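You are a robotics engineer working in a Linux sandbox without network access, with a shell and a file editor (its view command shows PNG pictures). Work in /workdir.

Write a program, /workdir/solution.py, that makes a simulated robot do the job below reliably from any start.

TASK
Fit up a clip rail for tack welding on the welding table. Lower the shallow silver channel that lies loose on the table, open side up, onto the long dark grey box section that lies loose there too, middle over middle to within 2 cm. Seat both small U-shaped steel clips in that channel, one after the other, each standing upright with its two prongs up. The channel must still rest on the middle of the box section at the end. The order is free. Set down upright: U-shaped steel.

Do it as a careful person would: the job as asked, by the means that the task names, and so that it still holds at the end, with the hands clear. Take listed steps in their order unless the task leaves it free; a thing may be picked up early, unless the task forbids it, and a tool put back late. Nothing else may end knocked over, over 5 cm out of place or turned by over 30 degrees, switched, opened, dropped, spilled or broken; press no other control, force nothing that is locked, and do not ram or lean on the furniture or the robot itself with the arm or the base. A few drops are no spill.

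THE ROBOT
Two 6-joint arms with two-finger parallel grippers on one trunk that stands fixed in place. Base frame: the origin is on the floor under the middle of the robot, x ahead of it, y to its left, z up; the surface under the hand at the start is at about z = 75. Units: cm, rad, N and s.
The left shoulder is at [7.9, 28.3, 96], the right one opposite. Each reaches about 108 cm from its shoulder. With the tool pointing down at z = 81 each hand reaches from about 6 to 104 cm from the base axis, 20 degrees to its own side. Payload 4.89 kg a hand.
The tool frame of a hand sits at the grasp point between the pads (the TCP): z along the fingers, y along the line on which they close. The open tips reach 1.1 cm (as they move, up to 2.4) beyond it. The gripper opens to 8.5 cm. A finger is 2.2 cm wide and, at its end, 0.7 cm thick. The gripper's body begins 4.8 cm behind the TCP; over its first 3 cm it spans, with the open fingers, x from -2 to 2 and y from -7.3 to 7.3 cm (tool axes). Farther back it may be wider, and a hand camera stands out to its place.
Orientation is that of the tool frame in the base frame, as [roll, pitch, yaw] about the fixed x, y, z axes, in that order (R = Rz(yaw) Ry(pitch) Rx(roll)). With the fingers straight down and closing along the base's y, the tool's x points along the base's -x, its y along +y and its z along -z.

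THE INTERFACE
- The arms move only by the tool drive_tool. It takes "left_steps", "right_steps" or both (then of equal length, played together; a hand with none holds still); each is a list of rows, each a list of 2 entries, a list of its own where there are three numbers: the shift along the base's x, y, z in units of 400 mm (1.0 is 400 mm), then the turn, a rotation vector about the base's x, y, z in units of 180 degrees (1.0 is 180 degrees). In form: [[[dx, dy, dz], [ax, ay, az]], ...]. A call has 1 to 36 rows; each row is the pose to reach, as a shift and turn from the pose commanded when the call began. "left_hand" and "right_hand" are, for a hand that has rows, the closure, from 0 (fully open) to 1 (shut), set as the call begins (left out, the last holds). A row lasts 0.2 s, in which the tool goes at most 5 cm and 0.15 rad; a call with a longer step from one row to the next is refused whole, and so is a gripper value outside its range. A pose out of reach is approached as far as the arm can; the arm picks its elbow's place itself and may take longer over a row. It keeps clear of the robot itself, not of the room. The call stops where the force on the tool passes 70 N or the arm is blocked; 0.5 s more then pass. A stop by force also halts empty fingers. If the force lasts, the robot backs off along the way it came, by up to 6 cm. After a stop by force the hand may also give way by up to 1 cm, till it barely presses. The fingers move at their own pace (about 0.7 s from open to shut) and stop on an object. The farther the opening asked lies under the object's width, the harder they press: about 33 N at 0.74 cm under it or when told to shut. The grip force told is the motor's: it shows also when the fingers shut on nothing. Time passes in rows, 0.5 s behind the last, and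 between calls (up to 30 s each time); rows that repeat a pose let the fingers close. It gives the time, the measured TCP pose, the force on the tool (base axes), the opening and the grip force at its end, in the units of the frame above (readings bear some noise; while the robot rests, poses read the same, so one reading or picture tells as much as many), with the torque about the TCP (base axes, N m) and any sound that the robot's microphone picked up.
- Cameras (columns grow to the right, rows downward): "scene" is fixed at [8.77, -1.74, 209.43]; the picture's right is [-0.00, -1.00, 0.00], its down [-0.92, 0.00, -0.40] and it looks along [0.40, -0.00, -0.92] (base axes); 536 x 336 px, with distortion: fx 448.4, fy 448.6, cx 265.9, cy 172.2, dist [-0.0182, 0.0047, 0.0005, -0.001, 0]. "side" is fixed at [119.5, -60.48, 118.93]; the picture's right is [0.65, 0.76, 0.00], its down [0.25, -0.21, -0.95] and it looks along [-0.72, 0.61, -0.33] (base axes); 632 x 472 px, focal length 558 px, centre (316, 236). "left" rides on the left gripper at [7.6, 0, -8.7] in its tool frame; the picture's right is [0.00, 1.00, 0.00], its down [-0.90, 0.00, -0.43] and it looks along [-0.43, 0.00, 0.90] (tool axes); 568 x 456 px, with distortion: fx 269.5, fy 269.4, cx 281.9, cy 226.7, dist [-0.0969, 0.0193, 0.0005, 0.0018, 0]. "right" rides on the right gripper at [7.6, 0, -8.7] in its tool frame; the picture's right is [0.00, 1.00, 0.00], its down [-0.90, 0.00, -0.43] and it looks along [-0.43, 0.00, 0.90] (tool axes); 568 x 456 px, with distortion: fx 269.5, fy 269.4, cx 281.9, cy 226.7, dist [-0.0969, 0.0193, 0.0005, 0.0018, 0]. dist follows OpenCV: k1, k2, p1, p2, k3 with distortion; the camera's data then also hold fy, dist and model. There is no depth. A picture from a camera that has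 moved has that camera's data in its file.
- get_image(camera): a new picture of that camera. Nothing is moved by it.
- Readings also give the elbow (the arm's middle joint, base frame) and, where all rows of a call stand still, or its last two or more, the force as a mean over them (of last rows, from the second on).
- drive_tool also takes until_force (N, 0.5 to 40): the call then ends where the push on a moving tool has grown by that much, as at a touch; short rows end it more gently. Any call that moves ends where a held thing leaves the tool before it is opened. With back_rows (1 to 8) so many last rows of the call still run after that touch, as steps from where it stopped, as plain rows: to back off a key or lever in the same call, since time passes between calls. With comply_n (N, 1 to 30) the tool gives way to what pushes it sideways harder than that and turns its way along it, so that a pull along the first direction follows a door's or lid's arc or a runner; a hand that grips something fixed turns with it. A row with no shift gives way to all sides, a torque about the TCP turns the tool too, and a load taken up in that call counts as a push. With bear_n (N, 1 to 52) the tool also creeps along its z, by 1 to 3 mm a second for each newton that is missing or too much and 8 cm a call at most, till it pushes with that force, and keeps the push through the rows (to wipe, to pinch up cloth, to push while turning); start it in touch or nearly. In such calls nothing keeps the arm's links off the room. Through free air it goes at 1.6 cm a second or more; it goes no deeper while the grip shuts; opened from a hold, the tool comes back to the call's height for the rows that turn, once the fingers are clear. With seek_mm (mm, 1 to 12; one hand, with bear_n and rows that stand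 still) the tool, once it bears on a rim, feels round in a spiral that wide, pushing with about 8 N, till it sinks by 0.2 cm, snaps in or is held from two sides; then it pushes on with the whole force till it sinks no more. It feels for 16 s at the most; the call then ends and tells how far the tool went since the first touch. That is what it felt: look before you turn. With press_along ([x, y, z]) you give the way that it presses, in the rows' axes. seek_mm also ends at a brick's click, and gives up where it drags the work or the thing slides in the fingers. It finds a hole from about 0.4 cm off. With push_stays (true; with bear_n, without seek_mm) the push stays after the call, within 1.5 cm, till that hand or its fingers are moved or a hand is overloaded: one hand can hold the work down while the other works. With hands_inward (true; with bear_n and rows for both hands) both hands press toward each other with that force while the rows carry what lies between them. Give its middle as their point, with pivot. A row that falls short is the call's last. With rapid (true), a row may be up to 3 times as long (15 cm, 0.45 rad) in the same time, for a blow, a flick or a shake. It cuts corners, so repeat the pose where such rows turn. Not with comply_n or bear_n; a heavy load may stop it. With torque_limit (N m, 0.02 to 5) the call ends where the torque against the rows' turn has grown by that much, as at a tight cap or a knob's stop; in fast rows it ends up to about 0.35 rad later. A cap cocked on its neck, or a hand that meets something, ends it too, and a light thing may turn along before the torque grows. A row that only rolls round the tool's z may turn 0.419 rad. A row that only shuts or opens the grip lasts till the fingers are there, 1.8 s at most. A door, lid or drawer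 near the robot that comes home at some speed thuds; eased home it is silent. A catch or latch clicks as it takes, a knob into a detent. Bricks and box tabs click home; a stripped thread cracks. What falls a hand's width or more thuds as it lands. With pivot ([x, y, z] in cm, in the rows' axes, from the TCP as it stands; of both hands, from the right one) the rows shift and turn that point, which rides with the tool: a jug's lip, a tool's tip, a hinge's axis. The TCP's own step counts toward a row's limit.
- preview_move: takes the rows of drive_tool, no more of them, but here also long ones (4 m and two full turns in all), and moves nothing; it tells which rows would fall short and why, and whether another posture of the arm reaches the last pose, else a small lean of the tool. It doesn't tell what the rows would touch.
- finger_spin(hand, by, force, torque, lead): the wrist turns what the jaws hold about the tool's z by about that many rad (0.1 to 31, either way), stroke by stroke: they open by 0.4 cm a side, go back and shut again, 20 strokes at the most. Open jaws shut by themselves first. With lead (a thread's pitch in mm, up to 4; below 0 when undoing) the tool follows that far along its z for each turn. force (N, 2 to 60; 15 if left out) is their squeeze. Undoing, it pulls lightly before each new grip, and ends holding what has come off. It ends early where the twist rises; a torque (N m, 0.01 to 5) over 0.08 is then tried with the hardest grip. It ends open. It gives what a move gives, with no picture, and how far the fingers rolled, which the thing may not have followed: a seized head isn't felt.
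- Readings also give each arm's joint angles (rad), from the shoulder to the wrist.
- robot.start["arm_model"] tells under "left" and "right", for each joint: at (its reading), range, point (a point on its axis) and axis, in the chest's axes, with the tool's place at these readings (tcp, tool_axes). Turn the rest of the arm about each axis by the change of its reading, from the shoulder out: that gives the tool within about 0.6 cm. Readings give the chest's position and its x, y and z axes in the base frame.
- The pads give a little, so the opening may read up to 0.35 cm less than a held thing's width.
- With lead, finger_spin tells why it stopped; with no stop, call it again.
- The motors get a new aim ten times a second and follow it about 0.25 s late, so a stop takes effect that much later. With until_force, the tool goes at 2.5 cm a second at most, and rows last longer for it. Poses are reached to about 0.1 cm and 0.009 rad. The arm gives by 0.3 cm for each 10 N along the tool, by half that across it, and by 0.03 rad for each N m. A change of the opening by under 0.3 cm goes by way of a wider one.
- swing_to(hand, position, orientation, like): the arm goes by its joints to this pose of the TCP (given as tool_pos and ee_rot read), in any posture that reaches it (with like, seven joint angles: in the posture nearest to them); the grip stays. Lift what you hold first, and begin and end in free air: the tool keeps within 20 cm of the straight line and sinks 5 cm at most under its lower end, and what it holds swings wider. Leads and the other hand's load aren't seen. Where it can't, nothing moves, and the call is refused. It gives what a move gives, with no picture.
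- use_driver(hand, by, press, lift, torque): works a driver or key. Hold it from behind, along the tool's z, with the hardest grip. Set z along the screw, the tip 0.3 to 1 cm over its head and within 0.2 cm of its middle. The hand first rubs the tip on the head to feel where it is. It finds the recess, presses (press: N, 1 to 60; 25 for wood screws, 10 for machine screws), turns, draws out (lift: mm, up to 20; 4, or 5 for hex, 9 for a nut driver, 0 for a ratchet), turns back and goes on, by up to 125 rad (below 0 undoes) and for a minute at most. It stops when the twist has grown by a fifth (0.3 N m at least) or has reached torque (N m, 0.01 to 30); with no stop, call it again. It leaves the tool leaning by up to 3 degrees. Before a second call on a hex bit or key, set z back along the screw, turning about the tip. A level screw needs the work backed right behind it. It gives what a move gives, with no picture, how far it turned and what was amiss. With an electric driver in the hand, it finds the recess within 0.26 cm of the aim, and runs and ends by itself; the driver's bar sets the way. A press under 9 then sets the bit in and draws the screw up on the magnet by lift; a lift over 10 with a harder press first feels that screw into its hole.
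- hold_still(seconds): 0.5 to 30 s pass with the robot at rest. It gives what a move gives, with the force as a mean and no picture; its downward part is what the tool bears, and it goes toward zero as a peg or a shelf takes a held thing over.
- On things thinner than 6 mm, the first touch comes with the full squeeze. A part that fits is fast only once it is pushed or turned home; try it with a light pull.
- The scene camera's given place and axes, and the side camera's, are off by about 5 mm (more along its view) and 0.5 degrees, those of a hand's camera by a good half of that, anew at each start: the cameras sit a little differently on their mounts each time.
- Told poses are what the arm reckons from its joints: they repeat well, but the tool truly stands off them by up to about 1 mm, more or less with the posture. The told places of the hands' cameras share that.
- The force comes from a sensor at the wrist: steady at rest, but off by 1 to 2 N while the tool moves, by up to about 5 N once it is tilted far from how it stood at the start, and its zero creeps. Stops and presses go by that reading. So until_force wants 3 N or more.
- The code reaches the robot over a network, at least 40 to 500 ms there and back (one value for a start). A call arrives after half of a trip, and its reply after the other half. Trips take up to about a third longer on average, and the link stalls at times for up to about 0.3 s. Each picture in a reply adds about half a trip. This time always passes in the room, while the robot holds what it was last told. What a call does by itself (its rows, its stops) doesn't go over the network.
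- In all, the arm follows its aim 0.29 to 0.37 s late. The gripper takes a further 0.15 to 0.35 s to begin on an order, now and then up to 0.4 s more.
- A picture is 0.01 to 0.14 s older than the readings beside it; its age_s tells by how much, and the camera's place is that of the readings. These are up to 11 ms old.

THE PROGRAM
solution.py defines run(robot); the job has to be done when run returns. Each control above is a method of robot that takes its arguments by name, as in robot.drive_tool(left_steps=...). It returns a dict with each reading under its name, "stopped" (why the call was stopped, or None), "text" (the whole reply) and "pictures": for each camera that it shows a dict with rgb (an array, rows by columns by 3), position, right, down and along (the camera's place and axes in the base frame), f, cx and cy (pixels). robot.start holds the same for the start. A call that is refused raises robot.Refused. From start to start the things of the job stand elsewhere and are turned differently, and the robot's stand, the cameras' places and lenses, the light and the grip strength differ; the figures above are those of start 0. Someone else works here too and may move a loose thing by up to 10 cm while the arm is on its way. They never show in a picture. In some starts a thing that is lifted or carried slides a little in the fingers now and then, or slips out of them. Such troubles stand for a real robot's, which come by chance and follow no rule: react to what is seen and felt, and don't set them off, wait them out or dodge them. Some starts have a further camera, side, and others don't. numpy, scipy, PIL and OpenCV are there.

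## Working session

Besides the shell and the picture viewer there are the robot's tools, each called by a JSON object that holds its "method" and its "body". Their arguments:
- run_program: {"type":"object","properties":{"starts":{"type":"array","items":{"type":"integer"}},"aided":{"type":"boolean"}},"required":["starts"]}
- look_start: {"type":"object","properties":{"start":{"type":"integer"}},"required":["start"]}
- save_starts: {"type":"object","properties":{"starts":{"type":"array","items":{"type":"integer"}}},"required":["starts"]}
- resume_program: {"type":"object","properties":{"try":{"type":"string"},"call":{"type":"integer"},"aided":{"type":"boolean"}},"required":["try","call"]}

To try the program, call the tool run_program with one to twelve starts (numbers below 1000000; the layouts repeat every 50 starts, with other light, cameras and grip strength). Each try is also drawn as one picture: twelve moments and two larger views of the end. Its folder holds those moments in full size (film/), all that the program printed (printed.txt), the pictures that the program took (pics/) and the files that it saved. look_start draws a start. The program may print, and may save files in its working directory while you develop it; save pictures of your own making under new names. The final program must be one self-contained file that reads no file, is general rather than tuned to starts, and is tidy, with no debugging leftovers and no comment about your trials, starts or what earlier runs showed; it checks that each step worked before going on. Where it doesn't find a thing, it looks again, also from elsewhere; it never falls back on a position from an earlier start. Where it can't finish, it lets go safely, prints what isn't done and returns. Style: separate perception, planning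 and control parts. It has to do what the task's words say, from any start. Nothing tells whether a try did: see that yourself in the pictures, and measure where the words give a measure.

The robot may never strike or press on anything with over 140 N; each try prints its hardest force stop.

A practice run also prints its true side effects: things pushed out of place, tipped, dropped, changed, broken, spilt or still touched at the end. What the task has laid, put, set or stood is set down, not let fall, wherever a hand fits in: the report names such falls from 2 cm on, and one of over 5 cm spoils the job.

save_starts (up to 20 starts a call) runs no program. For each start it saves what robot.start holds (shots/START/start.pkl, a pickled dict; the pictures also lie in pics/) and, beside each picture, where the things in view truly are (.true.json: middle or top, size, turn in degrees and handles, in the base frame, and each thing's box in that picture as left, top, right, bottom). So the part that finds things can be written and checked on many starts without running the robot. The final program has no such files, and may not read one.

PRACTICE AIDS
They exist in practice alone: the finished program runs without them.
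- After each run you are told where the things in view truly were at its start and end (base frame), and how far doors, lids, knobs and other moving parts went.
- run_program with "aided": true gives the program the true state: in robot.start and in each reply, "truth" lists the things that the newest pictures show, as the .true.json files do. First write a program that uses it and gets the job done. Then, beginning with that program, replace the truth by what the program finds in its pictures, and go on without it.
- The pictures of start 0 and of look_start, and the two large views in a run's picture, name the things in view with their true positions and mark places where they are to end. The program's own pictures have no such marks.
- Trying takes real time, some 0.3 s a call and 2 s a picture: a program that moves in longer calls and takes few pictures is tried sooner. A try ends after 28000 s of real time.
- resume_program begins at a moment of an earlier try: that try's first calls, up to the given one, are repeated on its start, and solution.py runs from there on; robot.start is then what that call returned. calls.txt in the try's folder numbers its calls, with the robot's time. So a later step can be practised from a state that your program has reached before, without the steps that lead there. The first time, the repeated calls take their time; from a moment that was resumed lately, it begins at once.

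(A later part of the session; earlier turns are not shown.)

```bash
cd /workdir && ls && wc -l src/* && cat mk.sh && cat src/e_job.py
```

```text
cal.pkl
cal1.py
cal2.py
cal3.py
cal4.py
chdrops.py
collect.py
ctl0.py
dev.py
devwrap.py
drops.py
lg.py
mk.sh
mont.py
mounts.pkl
pics
reach.py
reg.py
rp.py
runs
shots
solution.py
src
st.py
start0
sub.py
t_clutter.py
t_cov.py
t_hand.py
t_hand2.py
t_held.py
t_neg.py
t_neg2.py
t_plan.py
t_show.py
t_slide.py
t_survey.py
t_track.py
truth.py
turns.py
tv.py
v
  219 src/a_geometry.py
  356 src/b_perception.py
  229 src/b_scene.py
  403 src/c_planning.py
  104 src/d_control.py
  233 src/e_job.py
 1544 total
#!/bin/bash
# usage: mk.sh [dev [prelude.py]]
cd /workdir
cat src/a_geometry.py src/b_perception.py src/b_scene.py src/c_planning.py src/d_control.py src/e_job.py > solution.py
if [ "$1" = dev ]; then cat devwrap.py $2 >> solution.py; fi
OMP_NUM_THREADS=1 python3 -B -c "import solution" && wc -l solution.py

# ---------------------------------------------------------------------------------------------
# The job
# ---------------------------------------------------------------------------------------------

MAX_STEPS, MAX_STRIKES = 60, 2


class Job:
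    """Looks, moves one part, checks the result, and so on until the rail is fitted up."""

    def __init__(self, robot):
        self.hands, self.scene = Hands(robot), Scene()
        self.planner = Planner(robot.start, self.scene)
        self.strikes = dict.fromkeys(self.scene.parts, 0)
        self.inspected = False

    def run(self):
        for _ in range(MAX_STEPS):
            try:
                if not self.step():
                    break
            except Setback as setback:
                print(f"Looking again: {setback}.")
        self.report()

    def step(self):
        """Do the next thing that is needed; tells whether there was one."""
        scene = self.scene
        parts = [part for part in scene.parts if self.strikes[part] < MAX_STRIKES]
        missing = [part for part in parts if not part.found]
        loose = [clip for clip in scene.clips if clip in parts and (clip.has_fallen or not scene.is_seated(clip))]
        if scene.clutter is None:
            self.survey()
        elif scene.box not in parts or scene.channel not in parts:
            return False
        elif missing:
            self.seek(missing[0])
        elif scene.channel.has_fallen or not scene.channel_is_centred():
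            self.transfer(scene.channel)
        elif not self.inspected:
            self.inspect()
        elif loose:
            self.transfer(min(loose, key=scene.channel.gap))
        else:
            return False
        return True

    def report(self):
        undone = [f"a {part.name} was not found" for part in self.scene.parts if not part.found]
        if not self.scene.channel_is_centred():
            undone.append("the channel does not rest on the middle of the box section")
        undone += ["a clip is not seated in the channel" for clip in self.scene.clips if not self.scene.is_seated(clip)]
        if not undone and not self.inspected:
            undone.append("the rail has not been checked")
        print("Not done: " + "; ".join(undone) + "." if undone else "The clip rail is fitted up.")

    def travel(self, hand, goal):
        """Take an empty hand to a pose, opening it on the way; if it does not get there, withdraw it."""
        try:
            self.hands.follow({hand: self.planner.route(hand, [self.hands.pose(hand), goal], MAX_OPENING)}, MAX_OPENING)
        except Setback as setback:
            print(f"Withdrawing: {setback}.")
            self.hands.withdraw(hand, self.planner.refuge(hand))
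            return False
        return True

    def make_room(self, hand, poses):
        """Have the other hand stand by, clear of this hand's poses."""
        idle = OTHER[hand]
        aside = self.planner.stand_by(idle, [self.hands.pose(hand), *poses])
        distance, angle = separation(self.hands.pose(idle), aside)
        if distance > 3 or angle > 0.15:
            self.travel(idle, aside)

    def survey(self):
        pictures = {hand: [] for hand in HANDS}
        for station in self.planner.survey_stations():
            self.hands.follow({hand: [pose] for hand, pose in station.items()}, MAX_OPENING)
            for hand in HANDS:
                pictures[hand].append(self.hands.picture(hand))
        self.hands.mount_errors = {hand: mount_error(pictures[hand], MAX_OPENING) for hand in HANDS}
        self.scene.survey([self.hands.corrected(hand, *picture) for hand in HANDS for picture in pictures[hand]])

    def look_around(self, place, parts):
        """Examine parts in close views of a place, from more sides as long as there is doubt."""
        views = []
        for hand, poses in self.planner.tours(place):
            if poses and parts:
                if separation(self.hands.pose(hand), poses[-1])[1] < separation(self.hands.pose(hand), poses[0])[1]:
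                    poses.reverse()
                self.make_room(hand, poses)
                views += [self.hands.look(hand) for pose in poses if self.travel(hand, pose)]
                parts = [part for part in parts if not self.scene.examine(part, views, place)]

    def seek(self, part):
        """Look for a part where it was, checking what it may have pushed there, and then elsewhere."""
        neighbours = [other for other in self.scene.others(part) if part.pose is not None and part.gap(other) < 5]
        for place in self.planner.search_places(part):
            self.look_around(place, [other for other in self.scene.parts if other is part or other in neighbours])
            if part.found:
                return
            neighbours = []
        self.strikes[part] += 1

    def inspect(self):
        """Check the box section and all that lies on it."""
        box = self.scene.box
        self.look_around(box.centre + 2 * Z, [box] + [part for part in self.scene.others(box) if box.gap(part) < 3])
        self.inspected = True

    def confirm(self, part, hand, tolerance):
        """Refine a part's pose in a close view; if it is not in its place, it has to be sought."""
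        before = Body(part.shape, part.pose)
        if not self.scene.confirm(part, [self.hands.look(hand)]) or part.mismatch(before) > tolerance:
            part.found = False
            raise Setback(f"the {part.name} is not where it was")

    def transfer(self, part):
        move = self.planner.next_move(part)
        if move is None:
            self.strikes[part] += 1
            part.found = self.strikes[part] >= MAX_STRIKES
            raise Setback(f"there is no safe way to move the {part.name} as it seems to lie")
        hover = backed(move.take, HOVER)
        self.planner.failed_takes.append(move.take)  # until the grip proves good
        self.make_room(move.hand, [hover, move.take, move.put])
        if not self.travel(move.hand, hover):
            return
        self.confirm(move.part, move.hand, 1.2)
        try:
            self.pick(move)
            self.planner.failed_takes.pop()
            self.place(move)
        finally:
            self.inspected &= self.scene.box.gap(move.part) > 6
            self.let_go(move)

    def pick(self, move):
        hands, hand, part = self.hands, move.hand, move.part
        hands.follow({hand: [self.planner.arms[hand].nearest(move.poised)]}, move.bite.opening, step=2.5)
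        self.confirm(part, hand, 0.9)
        hands.follow({hand: [self.planner.arms[hand].nearest(move.poised)]})
        hands.feel_to(hand, move.take, 0.5)
        if separation(hands.pose(hand), move.take)[0] < 0.6:
            hands.grip(hand, 0.0)
        if not hands.holds(hand, move.bite.width):
            part.found = False
            raise Setback(f"the fingers did not get hold of the {part.name}")

    def place(self, move):
        """Bring a held part to its goal; if that is no longer to be had, to a free spot."""
        load = self.scene.load(move.part)
        self.ride(move, load)
        for attempt in range(8):
            self.carry(move, load)
            if not move.support or self.support_is_in_place(move, load):
                if self.set_down(move, load):
                    return
                if move.support:
                    move.support.found = False
            move = self.planner.diverted(move, may_finish=attempt < 4)
            self.make_room(move.hand, [move.put])
        raise Setback(f"there was no place to set the {move.part.name} down")

    def ride(self, move, load):
        """Let the poses of a load follow the hand, and check that it is still held."""
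        motion = self.hands.pose(move.hand) @ inverse(move.bite.held) @ inverse(move.part.pose)
        for part in load:
            part.pose = motion @ part.pose
        if not self.hands.holds(move.hand, move.bite.width):
            for part in load:
                part.found, part.has_fallen = False, True
            raise Setback(f"the {move.part.name} slipped out of the fingers")

    def carry(self, move, load):
        """Take a held part to above its goal; one that is only pinched by a wall skims the table."""
        hand, start = move.hand, self.hands.pose(move.hand)
        path = self.planner.route(hand, [start, *self.planner.crosswise(move, start), move.put], move.bite.width,
                                  load, 0.4 if move.bite.hold.is_pinch else CLEARANCE)
        try:
            self.hands.follow({hand: path[:1]}, step=1.5)
            self.ride(move, load)
            self.hands.follow({hand: path[1:]}, step=3.0)
        finally:
            self.ride(move, load)

    def support_is_in_place(self, move, load):
        """Look with both hands at what the held part is to rest on, and follow a small shift of it."""
        support = move.support
        self.make_room(move.hand, [move.put])
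        hidden = load + [Body(part.shape, shifted(part.pose, -0.8 * Z)) for part in load]
        views = [functools.reduce(View.behind, hidden, self.hands.look(hand)) for hand in HANDS]
        before = Body(support.shape, support.pose)
        if not self.scene.confirm(support, views) or support.mismatch(before) > 1.2:
            return False
        if support.shape is BOX:
            support.pose = before.pose  # under the channel it shows only from afar
        move.goal = support.pose @ inverse(before.pose) @ move.goal
        return True

    def set_down(self, move, load):
        """Lower a held part till it touches, and release it if that was at about the height of its goal.

        On the table it may have sagged far in the fingers; on a support an early touch may mean a rim.
        """
        hands, hand = self.hands, move.hand
        leeway = 1.0 if move.support else 0.9 * move.part.shape.size[2]
        hands.follow({hand: [shifted(move.put, Z * (hands.pose(hand)[2, 3] - move.put[2, 3]))]})
        touched = hands.feel_to(hand, shifted(move.put, -1.0 * Z), 0.3)
        self.ride(move, load)
        if not touched or hands.pose(hand)[2, 3] - move.put[2, 3] > leeway:
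            return False
        motion = move.goal @ inverse(move.part.pose)
        for part in load:
            part.pose, part.has_fallen = motion @ part.pose, False
        move.part.found = move.part.lies_flat
        hands.grip(hand, move.bite.opening - 0.5)
        return True

    def let_go(self, move):
        """Set down whatever is still held, open the fingers and draw them out."""
        hands, hand = self.hands, move.hand
        if hands.holds(hand, move.bite.width):
            move.part.found = False
            hands.feel_to(hand, shifted(hands.pose(hand), Z * (TABLE_Z - 1 - move.part.foot)), 0.4)
        if hands.opening(hand) < move.bite.opening - 0.9:
            hands.grip(hand, move.bite.opening - 0.5)
        hands.follow({hand: [self.planner.arms[hand].nearest(backed(hands.pose(hand), back)) for back in (2, 4, 6)]})


def run(robot):
    Job(robot).run()
```

```bash
cd /workdir && cat src/a_geometry.py src/b_scene.py
```

```text
"""Fit up a clip rail: the channel goes onto the box section, two clips go into the channel.

Parts: geometry, perception (edge models fitted to hand camera pictures), planning (reach,
grasps, viewpoints), control (guarded motions) and the job that ties them together.
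Lengths are in cm, angles in rad, poses are 4 x 4 matrices in the base frame.
"""
import copy
import functools
import itertools
from dataclasses import dataclass

import cv2
import numpy as np
from scipy.spatial.transform import Rotation

# ---------------------------------------------------------------------------------------------
# Geometry
# ---------------------------------------------------------------------------------------------

TABLE_Z = 75.0
HANDS = ("left", "right")
SIDE = {"left": 1.0, "right": -1.0}
OTHER = {"left": "right", "right": "left"}
X, Y, Z = np.eye(3)
DEG = np.pi / 180
TOOL_DOWN = np.diag([-1.0, 1.0, -1.0])


def unit(vector):
    return vector / np.linalg.norm(vector)


def wrap(angle, period=2 * np.pi):
    return (angle + period / 2) % period - period / 2


def turn(rotvec):
    return Rotation.from_rotvec(rotvec).as_matrix()


def rotvec_of(rotation):
    return Rotation.from_matrix(rotation).as_rotvec()


def frame(position=(0, 0, 0), rotation=np.eye(3)):
    pose = np.eye(4)
    pose[:3, :3], pose[:3, 3] = rotation, position
    return pose


def inverse(pose):
    return frame(-pose[:3, :3].T @ pose[:3, 3], pose[:3, :3].T)


def apply(pose, points):
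    return points @ pose[:3, :3].T + pose[:3, 3]


def shifted(pose, shift):
    return frame(pose[:3, 3] + shift, pose[:3, :3])


def turn_about(point, rotvec):
    rotation = turn(rotvec)
    return frame(point - rotation @ point, rotation)


def heading(vector):
    return np.arctan2(vector[1], vector[0])


def swing(a, b):
    """Rotation vector of the shortest turn from one unit vector to another."""
    return unit(np.cross(a, b + (1e-7, 2e-7, 3e-7))) * np.arccos(np.clip(a @ b, -1, 1))


class Shape:
    """A rigid body made of axis-aligned slabs, with sample points along its edges."""

    def __init__(self, slabs, edges=None, spacing=0.5):
        self.slabs = np.sort(np.array(slabs, float), axis=1)
        self.size = self.slabs[:, 1].max(0) - self.slabs[:, 0].min(0)
        self.edges = np.array(self._slab_edges() if edges is None else edges, float)
        self.corners = np.unique(self.edges.reshape(-1, 3), axis=0)
        points, steps = [], []
        for a, b in self.edges:
            count = int(round(np.linalg.norm(b - a) / spacing))
            points += [a + (b - a) * (i + 0.5) / count for i in range(count)]
            steps += [(b - a) / max(count, 1)] * count
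        self.points, self.steps = np.array(points), np.array(steps)
        self.outline = np.vstack([self.points, self.corners])

    def _slab_edges(self):
        edges = []
        for slab in self.slabs:
            corners = np.array(list(itertools.product(*slab.T)))
            edges += [(a, b) for a, b in itertools.combinations(corners, 2) if (a != b).sum() == 1]
        return edges

    def distance(self, points):
        """Signed distance of points (own frame) from the body."""
        beyond = np.maximum(self.slabs[:, 0] - points[:, None], points[:, None] - self.slabs[:, 1])
        outside = np.linalg.norm(np.maximum(beyond, 0), axis=2)
        return (outside + np.minimum(beyond.max(2), 0)).min(1)

    def hides(self, eye, points, grow=-0.02):
        """Which points (own frame) the body hides from the eye."""
        ray = (points - eye)[:, None] + 1e-9
        low = (self.slabs[:, 0] - grow - eye) / ray
        high = (self.slabs[:, 1] + grow - eye) / ray
        enter, leave = np.minimum(low, high).max(2), np.maximum(low, high).min(2)
        return ((enter < leave) & (enter < 1) & (enter > 0)).any(1)


def extruded(length, outline, plates, spacing):
    """A profile in the y-z plane, drawn out along x."""
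    half, edges = length / 2, []
    for a, b in zip(outline, outline[1:] + outline[:1]):
        edges += [((-half, *a), (half, *a))] + [((x, *a), (x, *b)) for x in (-half, half)]
    return Shape([((-half, *a), (half, *b)) for a, b in plates], edges, spacing)


def u_section(length, width, heights, wall, spacing):
    """A floor with two walls of the given heights."""
    y, z = width / 2, -max(heights) / 2
    a, b, floor = z + heights[0], z + heights[1], z + FLOOR_THICKNESS
    outline = [(y, z), (y, a), (y - wall, a), (y - wall, floor), (wall - y, floor), (wall - y, b), (-y, b), (-y, z)]
    plates = [((-y, z), (y, floor)), ((y - wall, z), (y, a)), ((-y, z), (wall - y, b))]
    return extruded(length, outline, plates, spacing)


def square_section(length, width, spacing):
    y = width / 2
    return extruded(length, [(y, -y), (y, y), (-y, y), (-y, -y)], [((-y, -y), (y, y))], spacing)


CHANNEL_WALL = FLOOR_THICKNESS = 0.3
BOX = square_section(30.0, 4.0, spacing=0.5)
CHANNEL = u_section(24.0, 4.0, (1.6, 1.6), CHANNEL_WALL, spacing=0.5)
CLIP = u_section(1.8, 4.4, (4.2, 3.55), wall=0.2, spacing=0.42)

MAX_OPENING = 8.5
PAD_HALF_WIDTH, PAD_THICKNESS, PAD_LENGTH = 1.1, 0.75, 3.75


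def tip_reach(opening):
    """How far the finger tips stand beyond the TCP."""
    return float(np.interp(opening, [2.0, 4.0, 5.5, 7.0, 8.5], [2.42, 2.27, 2.0, 1.65, 1.1]))


@functools.lru_cache(maxsize=None)
def gripper_shape(opening):
    """Fingers, links, body, camera and wrist in the tool frame."""
    y, tip = opening / 2, tip_reach(opening)
    root = tip - PAD_LENGTH
    slabs = [((-2.0, -3.8, -8.0), (2.0, 3.8, -5.3)), ((-3.8, -4.3, -16.0), (3.8, 4.3, -7.0)),
             ((3.8, -2.3, -13.0), (10.0, 2.3, -7.5)), ((-5.0, -5.0, -30.0), (5.0, 5.0, -16.0))]
    for s in (-1, 1):
        slabs += [((-PAD_HALF_WIDTH, s * y, root), (PAD_HALF_WIDTH, s * (y + PAD_THICKNESS), tip)),
                  ((-0.8, s * y, root), (0.8, s * (y + 1.3), tip - 1.5)),
                  ((-1.4, s * y, -5.0), (1.4, s * (y + 3.1), root)),
                  ((-2.0, s * min(y, 2.0), -10.0), (2.0, s * max(y + 3.1, 6.0), root - 1.3))]
    return Shape(slabs, spacing=1.0)


@dataclass(eq=False)
class Body:
    """A shape at a pose."""

    shape: Shape
    pose: np.ndarray

    @property
    def centre(self):
        return self.pose[:3, 3]

    @property
    def corners(self):
        return apply(self.pose, self.shape.corners)

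    @property
    def outline(self):
        return apply(self.pose, self.shape.outline)

    @property
    def foot(self):
        return self.corners[:, 2].min()

    @property
    def top(self):
        return self.corners[:, 2].max()

    @property
    def tilt(self):
        return np.arccos(np.clip(self.pose[2, 2], -1, 1))

    @property
    def lies_flat(self):
        return abs(self.pose[2, :3]).max() > np.cos(DEG)

    def gap(self, other):
        """Free distance to another body; negative where they overlap."""
        return min(b.shape.distance(apply(inverse(b.pose), a.outline)).min()
                   for a, b in ((self, other), (other, self)))

    def mismatch(self, other):
        """How far the corners of two placings of one shape lie from each other at most."""
        return np.linalg.norm(self.corners[:, None] - other.corners, axis=2).min(1).max()

    def turned(self, rotvec):
        """This body turned about its own axes."""
        return Body(self.shape, self.pose @ frame(rotation=turn(rotvec)))

    def laid(self, up, level):
        """This body turned so that its own axis up points upward, with its foot at a level."""
        rotation = turn(swing(self.pose[:3, :3] @ up, Z)) @ self.pose[:3, :3]
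        return Body(self.shape, frame((*self.centre[:2], level + abs(up) @ self.shape.size / 2), rotation))



TABLE_LOW, TABLE_HIGH = np.array([28.0, -60.0]), np.array([122.0, 60.0])
CELL = 0.5
CLUTTER_HEIGHT = 4.0
STRAY = 12.0
UPS = (Z, X, -X, Y, -Y, -Z)
YAW_STEP = {BOX: 2 * DEG, CHANNEL: 2.5 * DEG, CLIP: 11.25 * DEG}
LOOK_ALIKE_TURNS = {BOX: (), CHANNEL: (np.pi,), CLIP: (np.pi / 2, np.pi, -np.pi / 2)}
# The coverage that a match needs to stand where it was expected, to stand elsewhere, and to leave no doubt.
PLAUSIBLE = {BOX: 0.14, CHANNEL: 0.33, CLIP: 0.23}
LIKELY = {BOX: 0.22, CHANNEL: 0.38, CLIP: 0.27}
SURE = {BOX: 0.28, CHANNEL: 0.48, CLIP: 0.33}


def nearest_up(body):
    """The own axis of a body that points most nearly upward."""
    return max(UPS, key=lambda axis: body.pose[2, :3] @ axis)


def both_ways_round(body):
    """A body and, for a clip with its unequal prongs, its half turn."""
    return [body, body.turned(Z * np.pi)] if body.shape is CLIP else [body]


def toppled_rotations(shape):
    """The ways in which a part may come to lie after a fall."""
    if shape is CLIP:
        attitudes = [turn(swing(up, Z)) for up in sphere_points(15 * DEG, 170 * DEG) if up @ (1e-3, 1, 0) > 0]
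        return [r for attitude in attitudes + [turn(X * np.pi)] for r in headings(attitude, 15 * DEG, 2 * np.pi)]
    angles = [(0, roll) for roll in range(30, 360, 30)] + list(itertools.product(range(-21, 22, 3), (-15, 0, 15)))
    attitudes = [turn(Y * pitch * DEG) @ turn(X * roll * DEG) for pitch, roll in angles]
    return [r for attitude in attitudes for r in headings(attitude, 3 * DEG)] if shape is CHANNEL else []


def cells(points):
    """Indices of points in the maps of the table."""
    index = (np.clip(points[..., :2], TABLE_LOW, TABLE_HIGH - CELL) - TABLE_LOW) / CELL
    return tuple(np.rint(index).astype(np.int32).T)


def widened(plan, margin):
    span = 2 * int(round(margin / CELL)) + 1
    return cv2.dilate(plan, cv2.getStructuringElement(cv2.MORPH_ELLIPSE, (span, span)))


def footprint(body):
    plan = np.zeros(np.rint((TABLE_HIGH - TABLE_LOW) / CELL).astype(int), np.uint8)
    return cv2.fillConvexPoly(plan, cv2.convexHull(np.column_stack(cells(body.corners)[::-1])), 1)


def find_clutter(views, parts):
    """Map of where the views show other things than bare table and the parts."""
    ticks = [np.arange(a, b, CELL) for a, b in zip(TABLE_LOW, TABLE_HIGH)]
    grid = np.stack(np.meshgrid(*ticks, TABLE_Z + 1, indexing="ij"), -1)[:, :, 0]
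    busy = seen = 0.01
    for view in views:
        view = functools.reduce(View.behind, parts, view)
        index = view.index(view.pixels(grid))
        density = 19 * cv2.blur((view.strength > 0.75) * view.clear.astype(np.float32), (19, 19))
        busy = busy + (view.clear * np.minimum(density, 1)).ravel()[index]
        seen = seen + view.clear.ravel()[index]
    clutter = (busy > 0.6 * seen).astype(np.uint8)
    for part in parts:
        clutter &= 1 - widened(footprint(part), 2.0)
    _, labels, stats, _ = cv2.connectedComponentsWithStats(clutter)
    return clutter * (stats[:, cv2.CC_STAT_AREA] * CELL ** 2 > 35)[labels]


@dataclass(eq=False)
class Part(Body):
    """A piece of the job where it was last seen or left; found tells whether that still holds."""

    name: str = ""
    found: bool = False
    has_fallen: bool = False


class Scene:
    """What is known of the table: the four parts and the clutter around them."""

    def __init__(self):
        self.box, self.channel = Part(BOX, None, "box section"), Part(CHANNEL, None, "channel")
        self.clips = [Part(CLIP, None, "clip"), Part(CLIP, None, "clip")]
        self.parts = [self.box, self.channel, *self.clips]
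        self.clutter = None

    def others(self, *parts):
        return [part for part in self.parts if part.found and part not in parts]

    def load(self, part):
        """A part and those that ride on it."""
        later = self.parts[self.parts.index(part) + 1:] if part.shape is not CLIP else []
        return [part] + [other for other in later if other.found and other.foot > part.foot + 0.15
                         and part.gap(other) < 0.5]

    def relief(self, ignored, margin):
        """Map of the heights of what stands on the table, widened by a margin."""
        relief = np.float32(TABLE_Z) + np.float32(CLUTTER_HEIGHT) * self.clutter
        for part in self.parts:
            if part.pose is not None and part not in ignored:
                plan = footprint(part) if part.found else widened(footprint(part), STRAY)
                relief = np.maximum(relief, np.float32(part.top) * plan)
        return widened(relief, margin)

    def channel_is_centred(self):
        if not (self.box.found and self.channel.found):
            return False
        pose = inverse(self.box.pose) @ self.channel.pose
        return (abs(pose[0, 3]) < 1.2 and abs(pose[1, 3]) < 0.8 and abs(pose[1, 0]) < 5 * DEG
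                and self.channel.tilt < 5 * DEG and abs(self.channel.foot - self.box.top) < 0.5)

    def is_seated(self, clip):
        if not (clip.found and self.channel.found):
            return False
        x, y, _ = apply(inverse(self.channel.pose), clip.centre)
        return (abs(x) < (CHANNEL.size[0] - CLIP.size[1]) / 2 and abs(y) < 1.2 and clip.tilt < 8 * DEG
                and abs(clip.foot - self.channel.foot - FLOOR_THICKNESS) < 0.5)

    def survey(self, views):
        """Find the parts and the clutter in views that cover the whole table."""
        for part in self.parts:
            self.locate(part, views)
        self.clutter = find_clutter(views, self.others())

    def locate(self, part, views):
        """Find a part that stands upright anywhere on the table."""
        search = Search(self, part, views, TABLE_LOW, TABLE_HIGH, TABLE_Z, TABLE_Z + part.shape.size[2])
        search.on_level(np.eye(3), TABLE_Z, 30 if part.shape is CLIP else 8)
        return search.conclude()

    def confirm(self, part, views):
        """Find a part where it is expected, or shifted on the same level."""
        radius = STRAY + part.shape.size.max() / 2
        search = Search(self, part, views, part.centre[:2] - radius, part.centre[:2] + radius, part.foot, part.top)
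        search.as_expected()
        search.on_level(part.pose[:3, :3], part.foot, 8)
        return search.conclude()

    def examine(self, part, views, place):
        """Find a part around a place, however it lies, in close views; tells whether they leave no doubt."""
        radius = STRAY + 4 + part.shape.size.max() / 2
        search = Search(self, part, views, place[:2] - radius, place[:2] + radius, TABLE_Z, TABLE_Z + 10.5)
        if part.pose is not None:
            search.as_expected()
        search.in_space(headings(np.eye(3), YAW_STEP[part.shape]), 0.0 if part.shape is BOX else 6.0)
        if not search.is_as_expected():
            search.in_space(toppled_rotations(part.shape), 6.0 if part.shape is CLIP else 0.5)
        bar = LIKELY if search.best is search.expected else SURE
        return search.conclude() and part.lies_flat and search.best.passes(bar)


class Search:
    """The rival explanations of where one part lies within a block of space."""

    def __init__(self, scene, part, views, low, high, bottom, top):
        self.scene, self.part, self.others = scene, part, scene.others(part)
        flush = [other for other in self.others if CLIP not in (part.shape, other.shape)
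                 and part.pose is not None and part.gap(other) < 0.3]
        self.views = [view.without([other for other in self.others if other not in flush]) for view in views]
        self.volume = EdgeVolume(self.views, (*low, bottom), (*high, top))
        self.expected, self.matches = None, []

    @property
    def best(self):
        good = [match for match in self.matches if match.passes(LIKELY) or match is self.expected]
        return max(good, key=self._rank, default=None)

    def as_expected(self):
        self.expected = max((track(body, self.views, self.others) for body in both_ways_round(self.part)),
                            key=lambda match: match.merit)
        if self.expected.passes(PLAUSIBLE):
            self.matches.append(self.expected)

    def on_level(self, attitude, level, count):
        shape = self.part.shape
        rotations = headings(attitude, YAW_STEP[shape], np.pi if attitude[2, 2] > 0.999 else 2 * np.pi)
        self._consider(self.volume.search(shape, rotations, (level, level), count), self._fit_on_level)

    def in_space(self, rotations, rise):
        shape = self.part.shape
        self._consider(self.volume.search(shape, rotations, (TABLE_Z, TABLE_Z + rise), 16), self._settle)
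        leaders = sorted(self.matches, key=self._rank)[-3:]
        self._consider([match.turned(X * angle) for match in leaders for angle in LOOK_ALIKE_TURNS[shape]], self._settle)

    def is_as_expected(self):
        best = self.best
        return best is not None and best is self.expected and best.passes(SURE) and best.tilt < DEG

    def conclude(self):
        """Take the best explanation as the part's pose, if it is good enough."""
        best, part = self.best, self.part
        part.found = best is not None
        if part.found:
            poses = (best.pose, best.turned(Z * np.pi).pose)
            part.pose = best.pose if part.pose is None else min(poses, key=lambda p: np.linalg.norm(p - part.pose))
        return part.found

    def _rank(self, match):
        """A match's merit, weighted by how likely its pose was beforehand."""
        merit = match.merit * (1.0 if match.lies_flat else 0.75)
        return 1.2 * merit + 5 * match.shape.size[0] if match is self.expected else merit

    def _consider(self, bodies, refine):
        """Refine rough poses, the best of them also the other way round and after a lengthwise slide."""
        matches = sorted(filter(self._is_at_rest, map(refine, bodies)), key=self._rank)
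        slid = [refine(slide(body, self.views, self.others)) for match in matches[-3:] for body in both_ways_round(match)]
        self.matches += matches + list(filter(self._is_at_rest, slid))

    def _is_at_rest(self, body):
        """Whether a body is borne by the table or another part, and sinks into neither."""
        gap = min((body.gap(other) for other in self.others), default=np.inf)
        on_table = body.lies_flat and abs(body.foot - TABLE_Z) < 0.1
        return gap > -0.7 and body.foot > TABLE_Z - 0.6 and (on_table or gap < 0.6)

    def _fit_on_level(self, body):
        return fit(body, self.views, ON_LEVEL, self.others)

    def _settle(self, body):
        """Fit a body flat on the nearest support, unless a leaning pose explains the edges clearly better."""
        if body.shape is BOX:
            return self._fit_on_level(body)
        free = fit(body, self.views, ANY_WAY, self.others)
        levels = [other.centre[2] + top for other in self.others if free.gap(other) < 1.0
                  for top in other.shape.slabs[:, 1, 2]]
        flat = min((free.laid(nearest_up(free), level) for level in [TABLE_Z] + levels), key=free.mismatch)
        flat = fit(flat, self.views, ON_LEVEL, self.others, reach=0.4)
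        mismatch = flat.mismatch(free)
        as_good = self._is_at_rest(flat) and (mismatch < 0.4 or mismatch < 1.6 and flat.score > 0.85 * free.score)
        return free if self._is_at_rest(free) and not as_good else flat
```

```bash
cd /workdir && cat src/b_perception.py
```

```text
# ---------------------------------------------------------------------------------------------
# Perception
# ---------------------------------------------------------------------------------------------

ANGLE_BINS = 16
CHANCE_SCORE = 0.15
NUDGES = np.array([step for step in itertools.product(range(-3, 4), repeat=2) if np.hypot(*step) < 3.3])
ON_LEVEL = np.array([1, 1, 0, 0, 0, 0.3])
SHIFT_ONLY = np.array([1, 1, 1, 0, 0, 0])
ANY_WAY = np.array([1, 1, 1, 0.3, 0.3, 0.3])


def sphere_points(step, limit):
    """Unit vectors about a step apart, up to the limit's angle from the z axis."""
    vectors = []
    for polar in np.arange(0, limit + 1e-6, step):
        count = 4 * int(np.ceil(np.pi / 2 * np.sin(polar) / step - 1e-6)) or 1
        vectors += [turn(Z * 2 * np.pi * i / count) @ turn(Y * polar) @ Z for i in range(count)]
    return np.array(vectors)


EDGE_DIRECTIONS = np.array([d for d in sphere_points(11.25 * DEG, np.pi / 2) if d @ (1e-4, 1e-2, 1) > 0])


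def find_edges(rgb):
    """Thin edges of a picture: strength (0 to 1) and direction for each pixel."""
    log = np.log(rgb.astype(np.float32) + 25)
    red, green, blue = cv2.split(log)
    xx = yy = xy = 0
    for channel, sigma, floor in (((red + green + blue) / 3, 0.8, 0.004),
                                  (red - (green + blue) / 2, 1.3, 0.002)):
        smooth = cv2.GaussianBlur(channel, (0, 0), sigma)
        gx, gy = cv2.Scharr(smooth, -1, 1, 0) / 32, cv2.Scharr(smooth, -1, 0, 1) / 32
        grain = np.hypot(floor, np.median(np.hypot(gx, gy)))
        gx, gy = gx / grain, gy / grain
        xx, yy, xy = xx + gx * gx, yy + gy * gy, xy + gx * gy
    normal = 0.5 * np.arctan2(2 * xy, xx - yy)
    slope = np.sqrt(np.hypot(2 * xy, xx - yy))
    rows, columns = np.indices(slope.shape, np.float32)
    dx, dy = np.cos(normal), np.sin(normal)

    def beside(step):
        return cv2.remap(slope, columns + step * dx, rows + step * dy, cv2.INTER_LINEAR)

    crest = (slope >= beside(0.9)) & (slope >= beside(-0.9))
    sharp = np.maximum(slope - np.minimum(beside(2.5), beside(-2.5)), 0)
    return crest * sharp ** 2 / (sharp ** 2 + 2.0 ** 2), normal + np.pi / 2


def angle_bin(dx, dy):
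    return np.rint(np.arctan2(dy, dx) * (ANGLE_BINS / np.pi)).astype(np.int32) % ANGLE_BINS


class View:
    """One hand camera picture, freed of distortion, with its camera pose and its edges."""

    def __init__(self, picture):
        axes = np.column_stack([picture[k] for k in ("right", "down", "along")])
        self.camera = frame(picture["position"], axes)
        self.f = picture["f"]
        lens = np.array([[self.f, 0, picture["cx"]], [0, picture.get("fy", self.f), picture["cy"]], Z])
        height, width = picture["rgb"].shape[:2]
        border = width // 16
        self.centre = np.array([picture["cx"], picture["cy"]]) + border
        ideal = np.array([[self.f, 0, self.centre[0]], [0, self.f, self.centre[1]], Z])
        u, v = cv2.initUndistortRectifyMap(lens, np.array(picture.get("dist", np.zeros(5)), float), None,
                                           ideal, (width + 2 * border, height + border), cv2.CV_32FC1)
        rgb = cv2.remap(np.asarray(picture["rgb"], np.uint8), u, v, cv2.INTER_CUBIC, borderMode=cv2.BORDER_REFLECT)
        self.clear = ((u > 1) & (u < width - 2) & (v > 1) & (v < height - 2)).astype(np.uint8)
        self.clear[[0, -1]] = self.clear[:, [0, -1]] = 0
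        self.strength, self.angle = find_edges(rgb)
        self._fields = {}

    def pixels(self, points):
        local = apply(inverse(self.camera), points)
        return self.f * local[..., :2] / np.maximum(local[..., 2:], 0.5) + self.centre

    def scale(self, point):
        """Pixels per cm at a point."""
        return self.f / max(apply(inverse(self.camera), point)[2], 8.0)

    def index(self, pixels):
        """Flat index of each pixel; outside the picture, of one on its rim."""
        height, width = self.clear.shape
        column = np.clip(pixels[..., 0] + 0.5, 0, width - 1).astype(np.int32)
        row = np.clip(pixels[..., 1] + 0.5, 0, height - 1).astype(np.int32)
        return row * width + column

    def flow(self, index, direction):
        """The way in which a direction in space runs through the pixels with the given flat indices."""
        x, y, z = (direction @ self.camera[:3, :3]).tolist()
        height, width = self.clear.shape
        row, column = np.divmod(index, width)
        return ((x - (np.arange(width) - self.centre[0]) * z / self.f).astype(np.float32)[column],
                (y - (np.arange(height) - self.centre[1]) * z / self.f).astype(np.float32)[row])

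    def behind(self, body):
        """This view without the pixels that a body in the foreground takes up."""
        view = copy.copy(self)
        view.clear, view._fields = self.clear.copy(), {}
        for slab in body.shape.slabs:
            corners = apply(body.pose, np.array(list(itertools.product(*slab.T))))
            if apply(inverse(self.camera), corners)[:, 2].max() > 4:
                hull = cv2.convexHull(np.rint(self.pixels(corners)).astype(np.int32))
                cv2.fillConvexPoly(view.clear, hull, 0)
                cv2.polylines(view.clear, [hull], True, 0, 4)
        return view

    def without(self, bodies):
        """This view without the edges that the given bodies account for."""
        view = copy.copy(self)
        view.strength, view._fields = self.strength.copy(), {}
        along, across = np.meshgrid(np.linspace(-0.6, 0.6, 19), np.arange(-2.5, 2.6, 0.7))
        for body in bodies:
            points, tangents, lengths = self.edges_of(body, bodies)
            spots = (self.pixels(points) + along.reshape(-1, 1, 1) * tangents * lengths[:, None]
                     + across.reshape(-1, 1, 1) * tangents[:, ::-1] * (-1, 1))
            index = self.index(spots)
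            off = wrap(self.angle.ravel()[index] - np.arctan2(tangents[:, 1], tangents[:, 0]), np.pi)
            view.strength.ravel()[index[abs(off) < 15 * DEG]] = 0
        return view

    def edges_of(self, body, others=()):
        """A body's visible edge points, with their directions and lengths in the picture."""
        points = apply(body.pose, body.shape.points)
        pixels = self.pixels(points)
        shown = self.clear.ravel()[self.index(pixels)] > 0
        for other in {body, *others}:
            into = inverse(other.pose)
            shown[shown] = ~other.shape.hides(apply(into, self.camera[:3, 3]), apply(into, points[shown]))
        points = points[shown]
        steps = self.pixels(points + body.shape.steps[shown] @ body.pose[:3, :3].T) - pixels[shown]
        lengths = np.linalg.norm(steps, axis=1) + 1e-6
        return points, steps / lengths[:, None], lengths

    def evidence(self, index, bins, blur=1):
        """How clearly an edge of the given direction lies within about blur pixels."""
        blur = 2.0 ** np.clip(np.rint(np.log2(blur)), 0, 3)
        if blur not in self._fields:
            self._fields[blur] = self._field(blur)
        return self._fields[blur][bins * self.clear.size + index] * np.float32(1 / 127)

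    def _field(self, blur):
        """For each direction and pixel, the nearness of an edge less its mean in the neighbourhood."""
        field = np.zeros((ANGLE_BINS, *self.clear.shape), np.int8)
        layer, span = np.zeros(self.clear.shape, np.float32), int(24 + 6 * blur)
        edge = np.nonzero(self.strength * self.clear > 0.02)
        strength, angle = self.strength[edge], self.angle[edge]
        for i in range(ANGLE_BINS):
            layer[edge] = strength * np.exp(-0.5 * (wrap(angle - i * np.pi / ANGLE_BINS, np.pi) / (14 * DEG)) ** 2)
            near = np.minimum(cv2.GaussianBlur(layer, (0, 0), blur) * np.float32(2.5 * blur), 1)
            field[i] = np.rint(127 * (near - cv2.blur(near, (span, span))))
        return field.ravel()


@dataclass(eq=False)
class Match(Body):
    """A body as fitted to pictures that show length pixels of its edges.

    The score tells how exactly these lie on edges of the pictures, which ranks rival poses.
    The coverage tells how many have such an edge close by, which tells a part from a look-alike.
    """

    length: float = 0.0
    score: float = 0.0
    coverage: float = 0.0

    @property
    def merit(self):
        return (self.score - CHANCE_SCORE) * self.length

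    def passes(self, bars):
        return self.coverage > bars[self.shape]


def rate(body, views, others=()):
    length, exact, close = 40.0, 0.0, 0.0
    for view in views:
        points, tangents, lengths = view.edges_of(body, others)
        pixels, bins = view.pixels(points) + NUDGES[:, None], angle_bin(*tangents.T)
        supports = view.evidence(view.index(pixels), bins) @ lengths
        beside = pixels[supports.argmax()] + np.arange(-2, 3)[:, None, None] * tangents[:, ::-1] * (-1, 1)
        length += lengths.sum()
        exact += supports.max()
        close += view.evidence(view.index(beside), bins).max(0) @ lengths
    return Match(body.shape, body.pose, length, exact / length, close / (length + 90 * min(len(views), 3)))


def fit(body, views, freedom, others=(), reach=0.6, axes=np.eye(3)):
    """Pull a body onto the edges within reach (cm) of its own.

    freedom holds the likely shifts along and turns about the given axes; zero locks one.
    """
    basis = np.kron(np.eye(2), axes) * freedom
    moved = np.zeros(6)
    for share in (1.0, 0.8, 0.6, 0.45, 0.3, 0.2):
        normal, pull = np.eye(6), -moved
        for view in views:
            points, tangents, lengths = view.edges_of(body, others)
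            if len(points) < 4:
                continue
            span = max(2.5, share * reach * view.scale(body.centre))
            scan = np.linspace(-span, span, 2 * int(2 * span) + 1)
            pixels, across = view.pixels(points), tangents[:, ::-1] * (-1, 1)
            profile = view.evidence(view.index(pixels + scan[:, None, None] * across), angle_bin(*tangents.T))
            profile = profile * (1 - 0.6 * (scan[:, None] / span) ** 2)
            weights = np.maximum(profile.max(0), 0) ** 2 * lengths / (4 * span)
            motions = basis.T[:, None, :3] + np.cross(basis.T[:, None, 3:], points - body.centre)
            slopes = ((view.pixels(points + 0.01 * motions) - pixels) * across).sum(2) * 100
            normal += (slopes * weights) @ slopes.T
            pull += (slopes * weights) @ scan[profile.argmax(0)]
        change = np.linalg.solve(normal, pull)
        moved, twist = moved + change, basis @ change
        body = Body(body.shape, shifted(turn_about(body.centre, twist[3:]) @ body.pose, twist[:3]))
    return rate(body, views, others)


def best_move(body, views, moves, others=(), slack=0.09):
    """The body after that one of the rigid moves which lays it best onto the edges."""
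    support = -8 * np.sqrt(np.linalg.norm(moves[:, :3, :3] @ body.centre + moves[:, :3, 3] - body.centre, axis=1))
    for view in views:
        points, tangents, lengths = view.edges_of(body, others)
        index = view.index(view.pixels(points @ moves[:, :3, :3].transpose(0, 2, 1) + moves[:, None, :3, 3]))
        evidence = view.evidence(index, angle_bin(*tangents.T), slack * view.scale(body.centre))
        support = support + np.where(view.clear.ravel()[index], evidence, CHANCE_SCORE) @ lengths
    return Body(body.shape, moves[np.argmax(support)] @ body.pose)


def moves_about(point, shifts, rotvecs):
    turns = np.array([turn_about(point, rotvec) for rotvec in rotvecs])
    moves = np.tile(turns, (len(shifts), 1, 1))
    moves[:, :3, 3] += np.repeat(shifts, len(turns), axis=0)
    return moves


def slide(body, views, others=()):
    """A body slid along its length to where its ends fit best."""
    shifts = np.outer(np.linspace(-0.3, 0.3, 97) * body.shape.size[0], body.pose[:3, 0])
    return best_move(body, views, moves_about(body.centre, shifts, [np.zeros(3)]), others)


def track(body, views, others=()):
    """Fit a resting body that is expected within about a centimetre of its pose, or farther lengthwise."""
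    spans = body.shape.size * np.linalg.norm(body.pose[:2, :3], axis=0)
    along = unit(body.pose[:3, spans.argmax()] * (1, 1, 0))
    across, ticks = np.cross(Z, along), np.linspace(-0.7, 0.7, 15)
    shifts = [a * along + b * across for a in ticks[1::2] for b in ticks]
    moves = moves_about(body.centre, shifts, np.outer(ticks[1::2] * 1.6 / spans.max(), Z))
    near = fit(best_move(body, views, moves, others), views, ON_LEVEL, others, reach=0.2)
    slid = fit(slide(near, views, others), views, ON_LEVEL, others, reach=0.2)
    return slid if slid.merit > near.merit + 20 else near


def pad_edges(opening):
    """The edges of the finger pads that a hand camera sees, in the tool frame."""
    y, tip, edges = opening / 2, tip_reach(opening) - 0.08, []
    root, x = tip - PAD_LENGTH, PAD_HALF_WIDTH
    for a, b in (((x, y + 0.13, root), (x, y + 0.13, tip - 0.2)), ((x, y + 0.75, root), (x, y + 0.75, tip - 0.2)),
                 ((-x, y + 0.05, root + 0.2), (-x, y + 0.05, tip - 0.3)), ((0.9, y, tip), (-0.9, y, tip)),
                 ((x, y + 0.15, root), (x, y + 0.7, root)), ((x, y + 0.15, tip - 0.1), (x, y + 0.7, tip - 0.1))):
        edges += [(a, b), (np.multiply(a, (1, -1, 1)), np.multiply(b, (1, -1, 1)))]
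    return Shape([((0, 0, -9), (0, 0, -9))], edges, 0.1)


def mount_error(views_and_tools, opening):
    """How far (tool axes) a hand camera sits off its told place, judged by where it sees the pads."""
    views = []
    for view, tool in views_and_tools:
        views.append(copy.copy(view))
        views[-1].camera = inverse(tool) @ view.camera
    pads, axes = pad_edges(opening), views[0].camera[:3, :3]
    sideways, ahead = np.arange(-1.2, 1.21, 0.08), np.arange(-1.8, 1.81, 0.15)
    shifts = np.array(list(itertools.product(sideways, sideways, ahead))) @ axes.T
    support = np.zeros(len(shifts))
    for view in views:
        points, tangents, lengths = (a[::2] for a in view.edges_of(Body(pads, frame())))
        for point, direction, length in zip(points, angle_bin(*tangents.T), lengths):
            support += length * view.evidence(view.index(view.pixels(point + shifts)), direction, 2)
    fits = [fit(Body(pads, frame(shifts[i])), views, SHIFT_ONLY, reach=0.12) for i in np.argsort(-support)[:8]]
    best = max(fits, key=lambda match: match.score)
    return -best.centre if best.score > 0.3 else np.zeros(3)


class EdgeVolume:
    """The edges of several views, cast back into a block of space above the table."""

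    STEP = 0.4

    def __init__(self, views, low, high):
        self.low = np.array(low, float)
        ticks = [np.arange(a, b + self.STEP, self.STEP, dtype=np.float32) for a, b in zip(low, high)]
        grid = np.stack(np.meshgrid(*ticks, indexing="ij"), -1).transpose(2, 0, 1, 3)
        self.size, grid = grid.shape[:3], grid.reshape(-1, 3)
        self.rays, self.total, self._support = [], np.full(len(grid), 3.0, np.float32), {}
        for view in views:
            index = np.concatenate([view.index(view.pixels(level)) for level in np.split(grid, self.size[0])])
            seen = view.clear.ravel()[index] > 0
            if seen.any():
                weight = view.f / np.linalg.norm(grid[seen] - view.camera[:3, 3].astype(np.float32), axis=1)
                self.rays.append((view, seen, index[seen], weight, 0.3 * np.percentile(weight, 75)))
                self.total[seen] += weight

    def support(self, direction):
        """Mean evidence, in each cell (z, x, y), of an edge that runs in this direction."""
        key = abs(EDGE_DIRECTIONS @ direction).argmax()
        if key not in self._support:
            sums = np.zeros(len(self.total), np.float32)
            for view, seen, index, weight, blur in self.rays:
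                dx, dy = view.flow(index, EDGE_DIRECTIONS[key])
                length = np.minimum(np.sqrt(dx * dx + dy * dy), 1)
                sums[seen] += weight * length * view.evidence(index, angle_bin(dx, dy), max(blur, 2))
            self._support[key] = (127 * sums / self.total).astype(np.int8).reshape(self.size)
        return self._support[key]

    def search(self, shape, rotations, feet, count):
        """The likeliest poses among the rotations, with the lowest point between the heights in feet."""
        depth, rows, columns = self.size
        keep = thinned(shape)
        levels, peaks = int((feet[1] - feet[0]) / self.STEP) + 1, []
        for rotation in rotations:
            height = feet[0] - (shape.corners @ rotation[2]).min()
            offsets = np.rint((shape.points[keep] @ rotation.T + (height - self.low[2]) * Z) / self.STEP)
            supports = [self.support(axis) for axis in rotation.T]
            sums = np.zeros((levels, rows, columns), np.int16)
            for (i, j, k), axis in zip(offsets.astype(int).tolist(), abs(shape.steps[keep]).argmax(1)):
                block = supports[axis][k:k + levels, max(i, 0):max(rows + i, 0), max(j, 0):max(columns + j, 0)]
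                a, b, c = block.shape
                sums[:a, max(-i, 0):max(-i, 0) + b, max(-j, 0):max(-j, 0) + c] += block
            plan = sums.max(0)
            tops = np.argwhere((plan == cv2.dilate(plan, np.ones((7, 7), np.uint8))) & (plan > 0))
            for i, j in tops[np.argsort(-plan[tuple(tops.T)])[:count // 2 + 1]]:
                place = np.array([*self.low[:2], height]) + self.STEP * np.array([i, j, sums[:, i, j].argmax()])
                peaks.append((plan[i, j], Body(shape, frame(place, rotation))))
        bodies = []
        for _, body in sorted(peaks, key=lambda peak: -peak[0]):
            if all(body.mismatch(other) > 0.8 + shape.size[0] / 15 for other in bodies):
                bodies.append(body)
                if len(bodies) == count:
                    break
        return bodies


def thinned(shape):
    """Indices of a shape's edge points, less those that lie close to another of their direction."""
    keep, axes = [], abs(shape.steps).argmax(1)
    for i, point in enumerate(shape.points):
        room = np.where(np.arange(3) == axes[i], 0.3 + shape.size / 30, 0.35)
        if not any(axes[j] == axes[i] and (abs(shape.points[j] - point) < room).all() for j in keep):
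            keep.append(i)
    return keep


def headings(attitude, step, period=np.pi):
    return [turn(Z * yaw) @ attitude for yaw in np.arange(0, period - 1e-6, step)]
```

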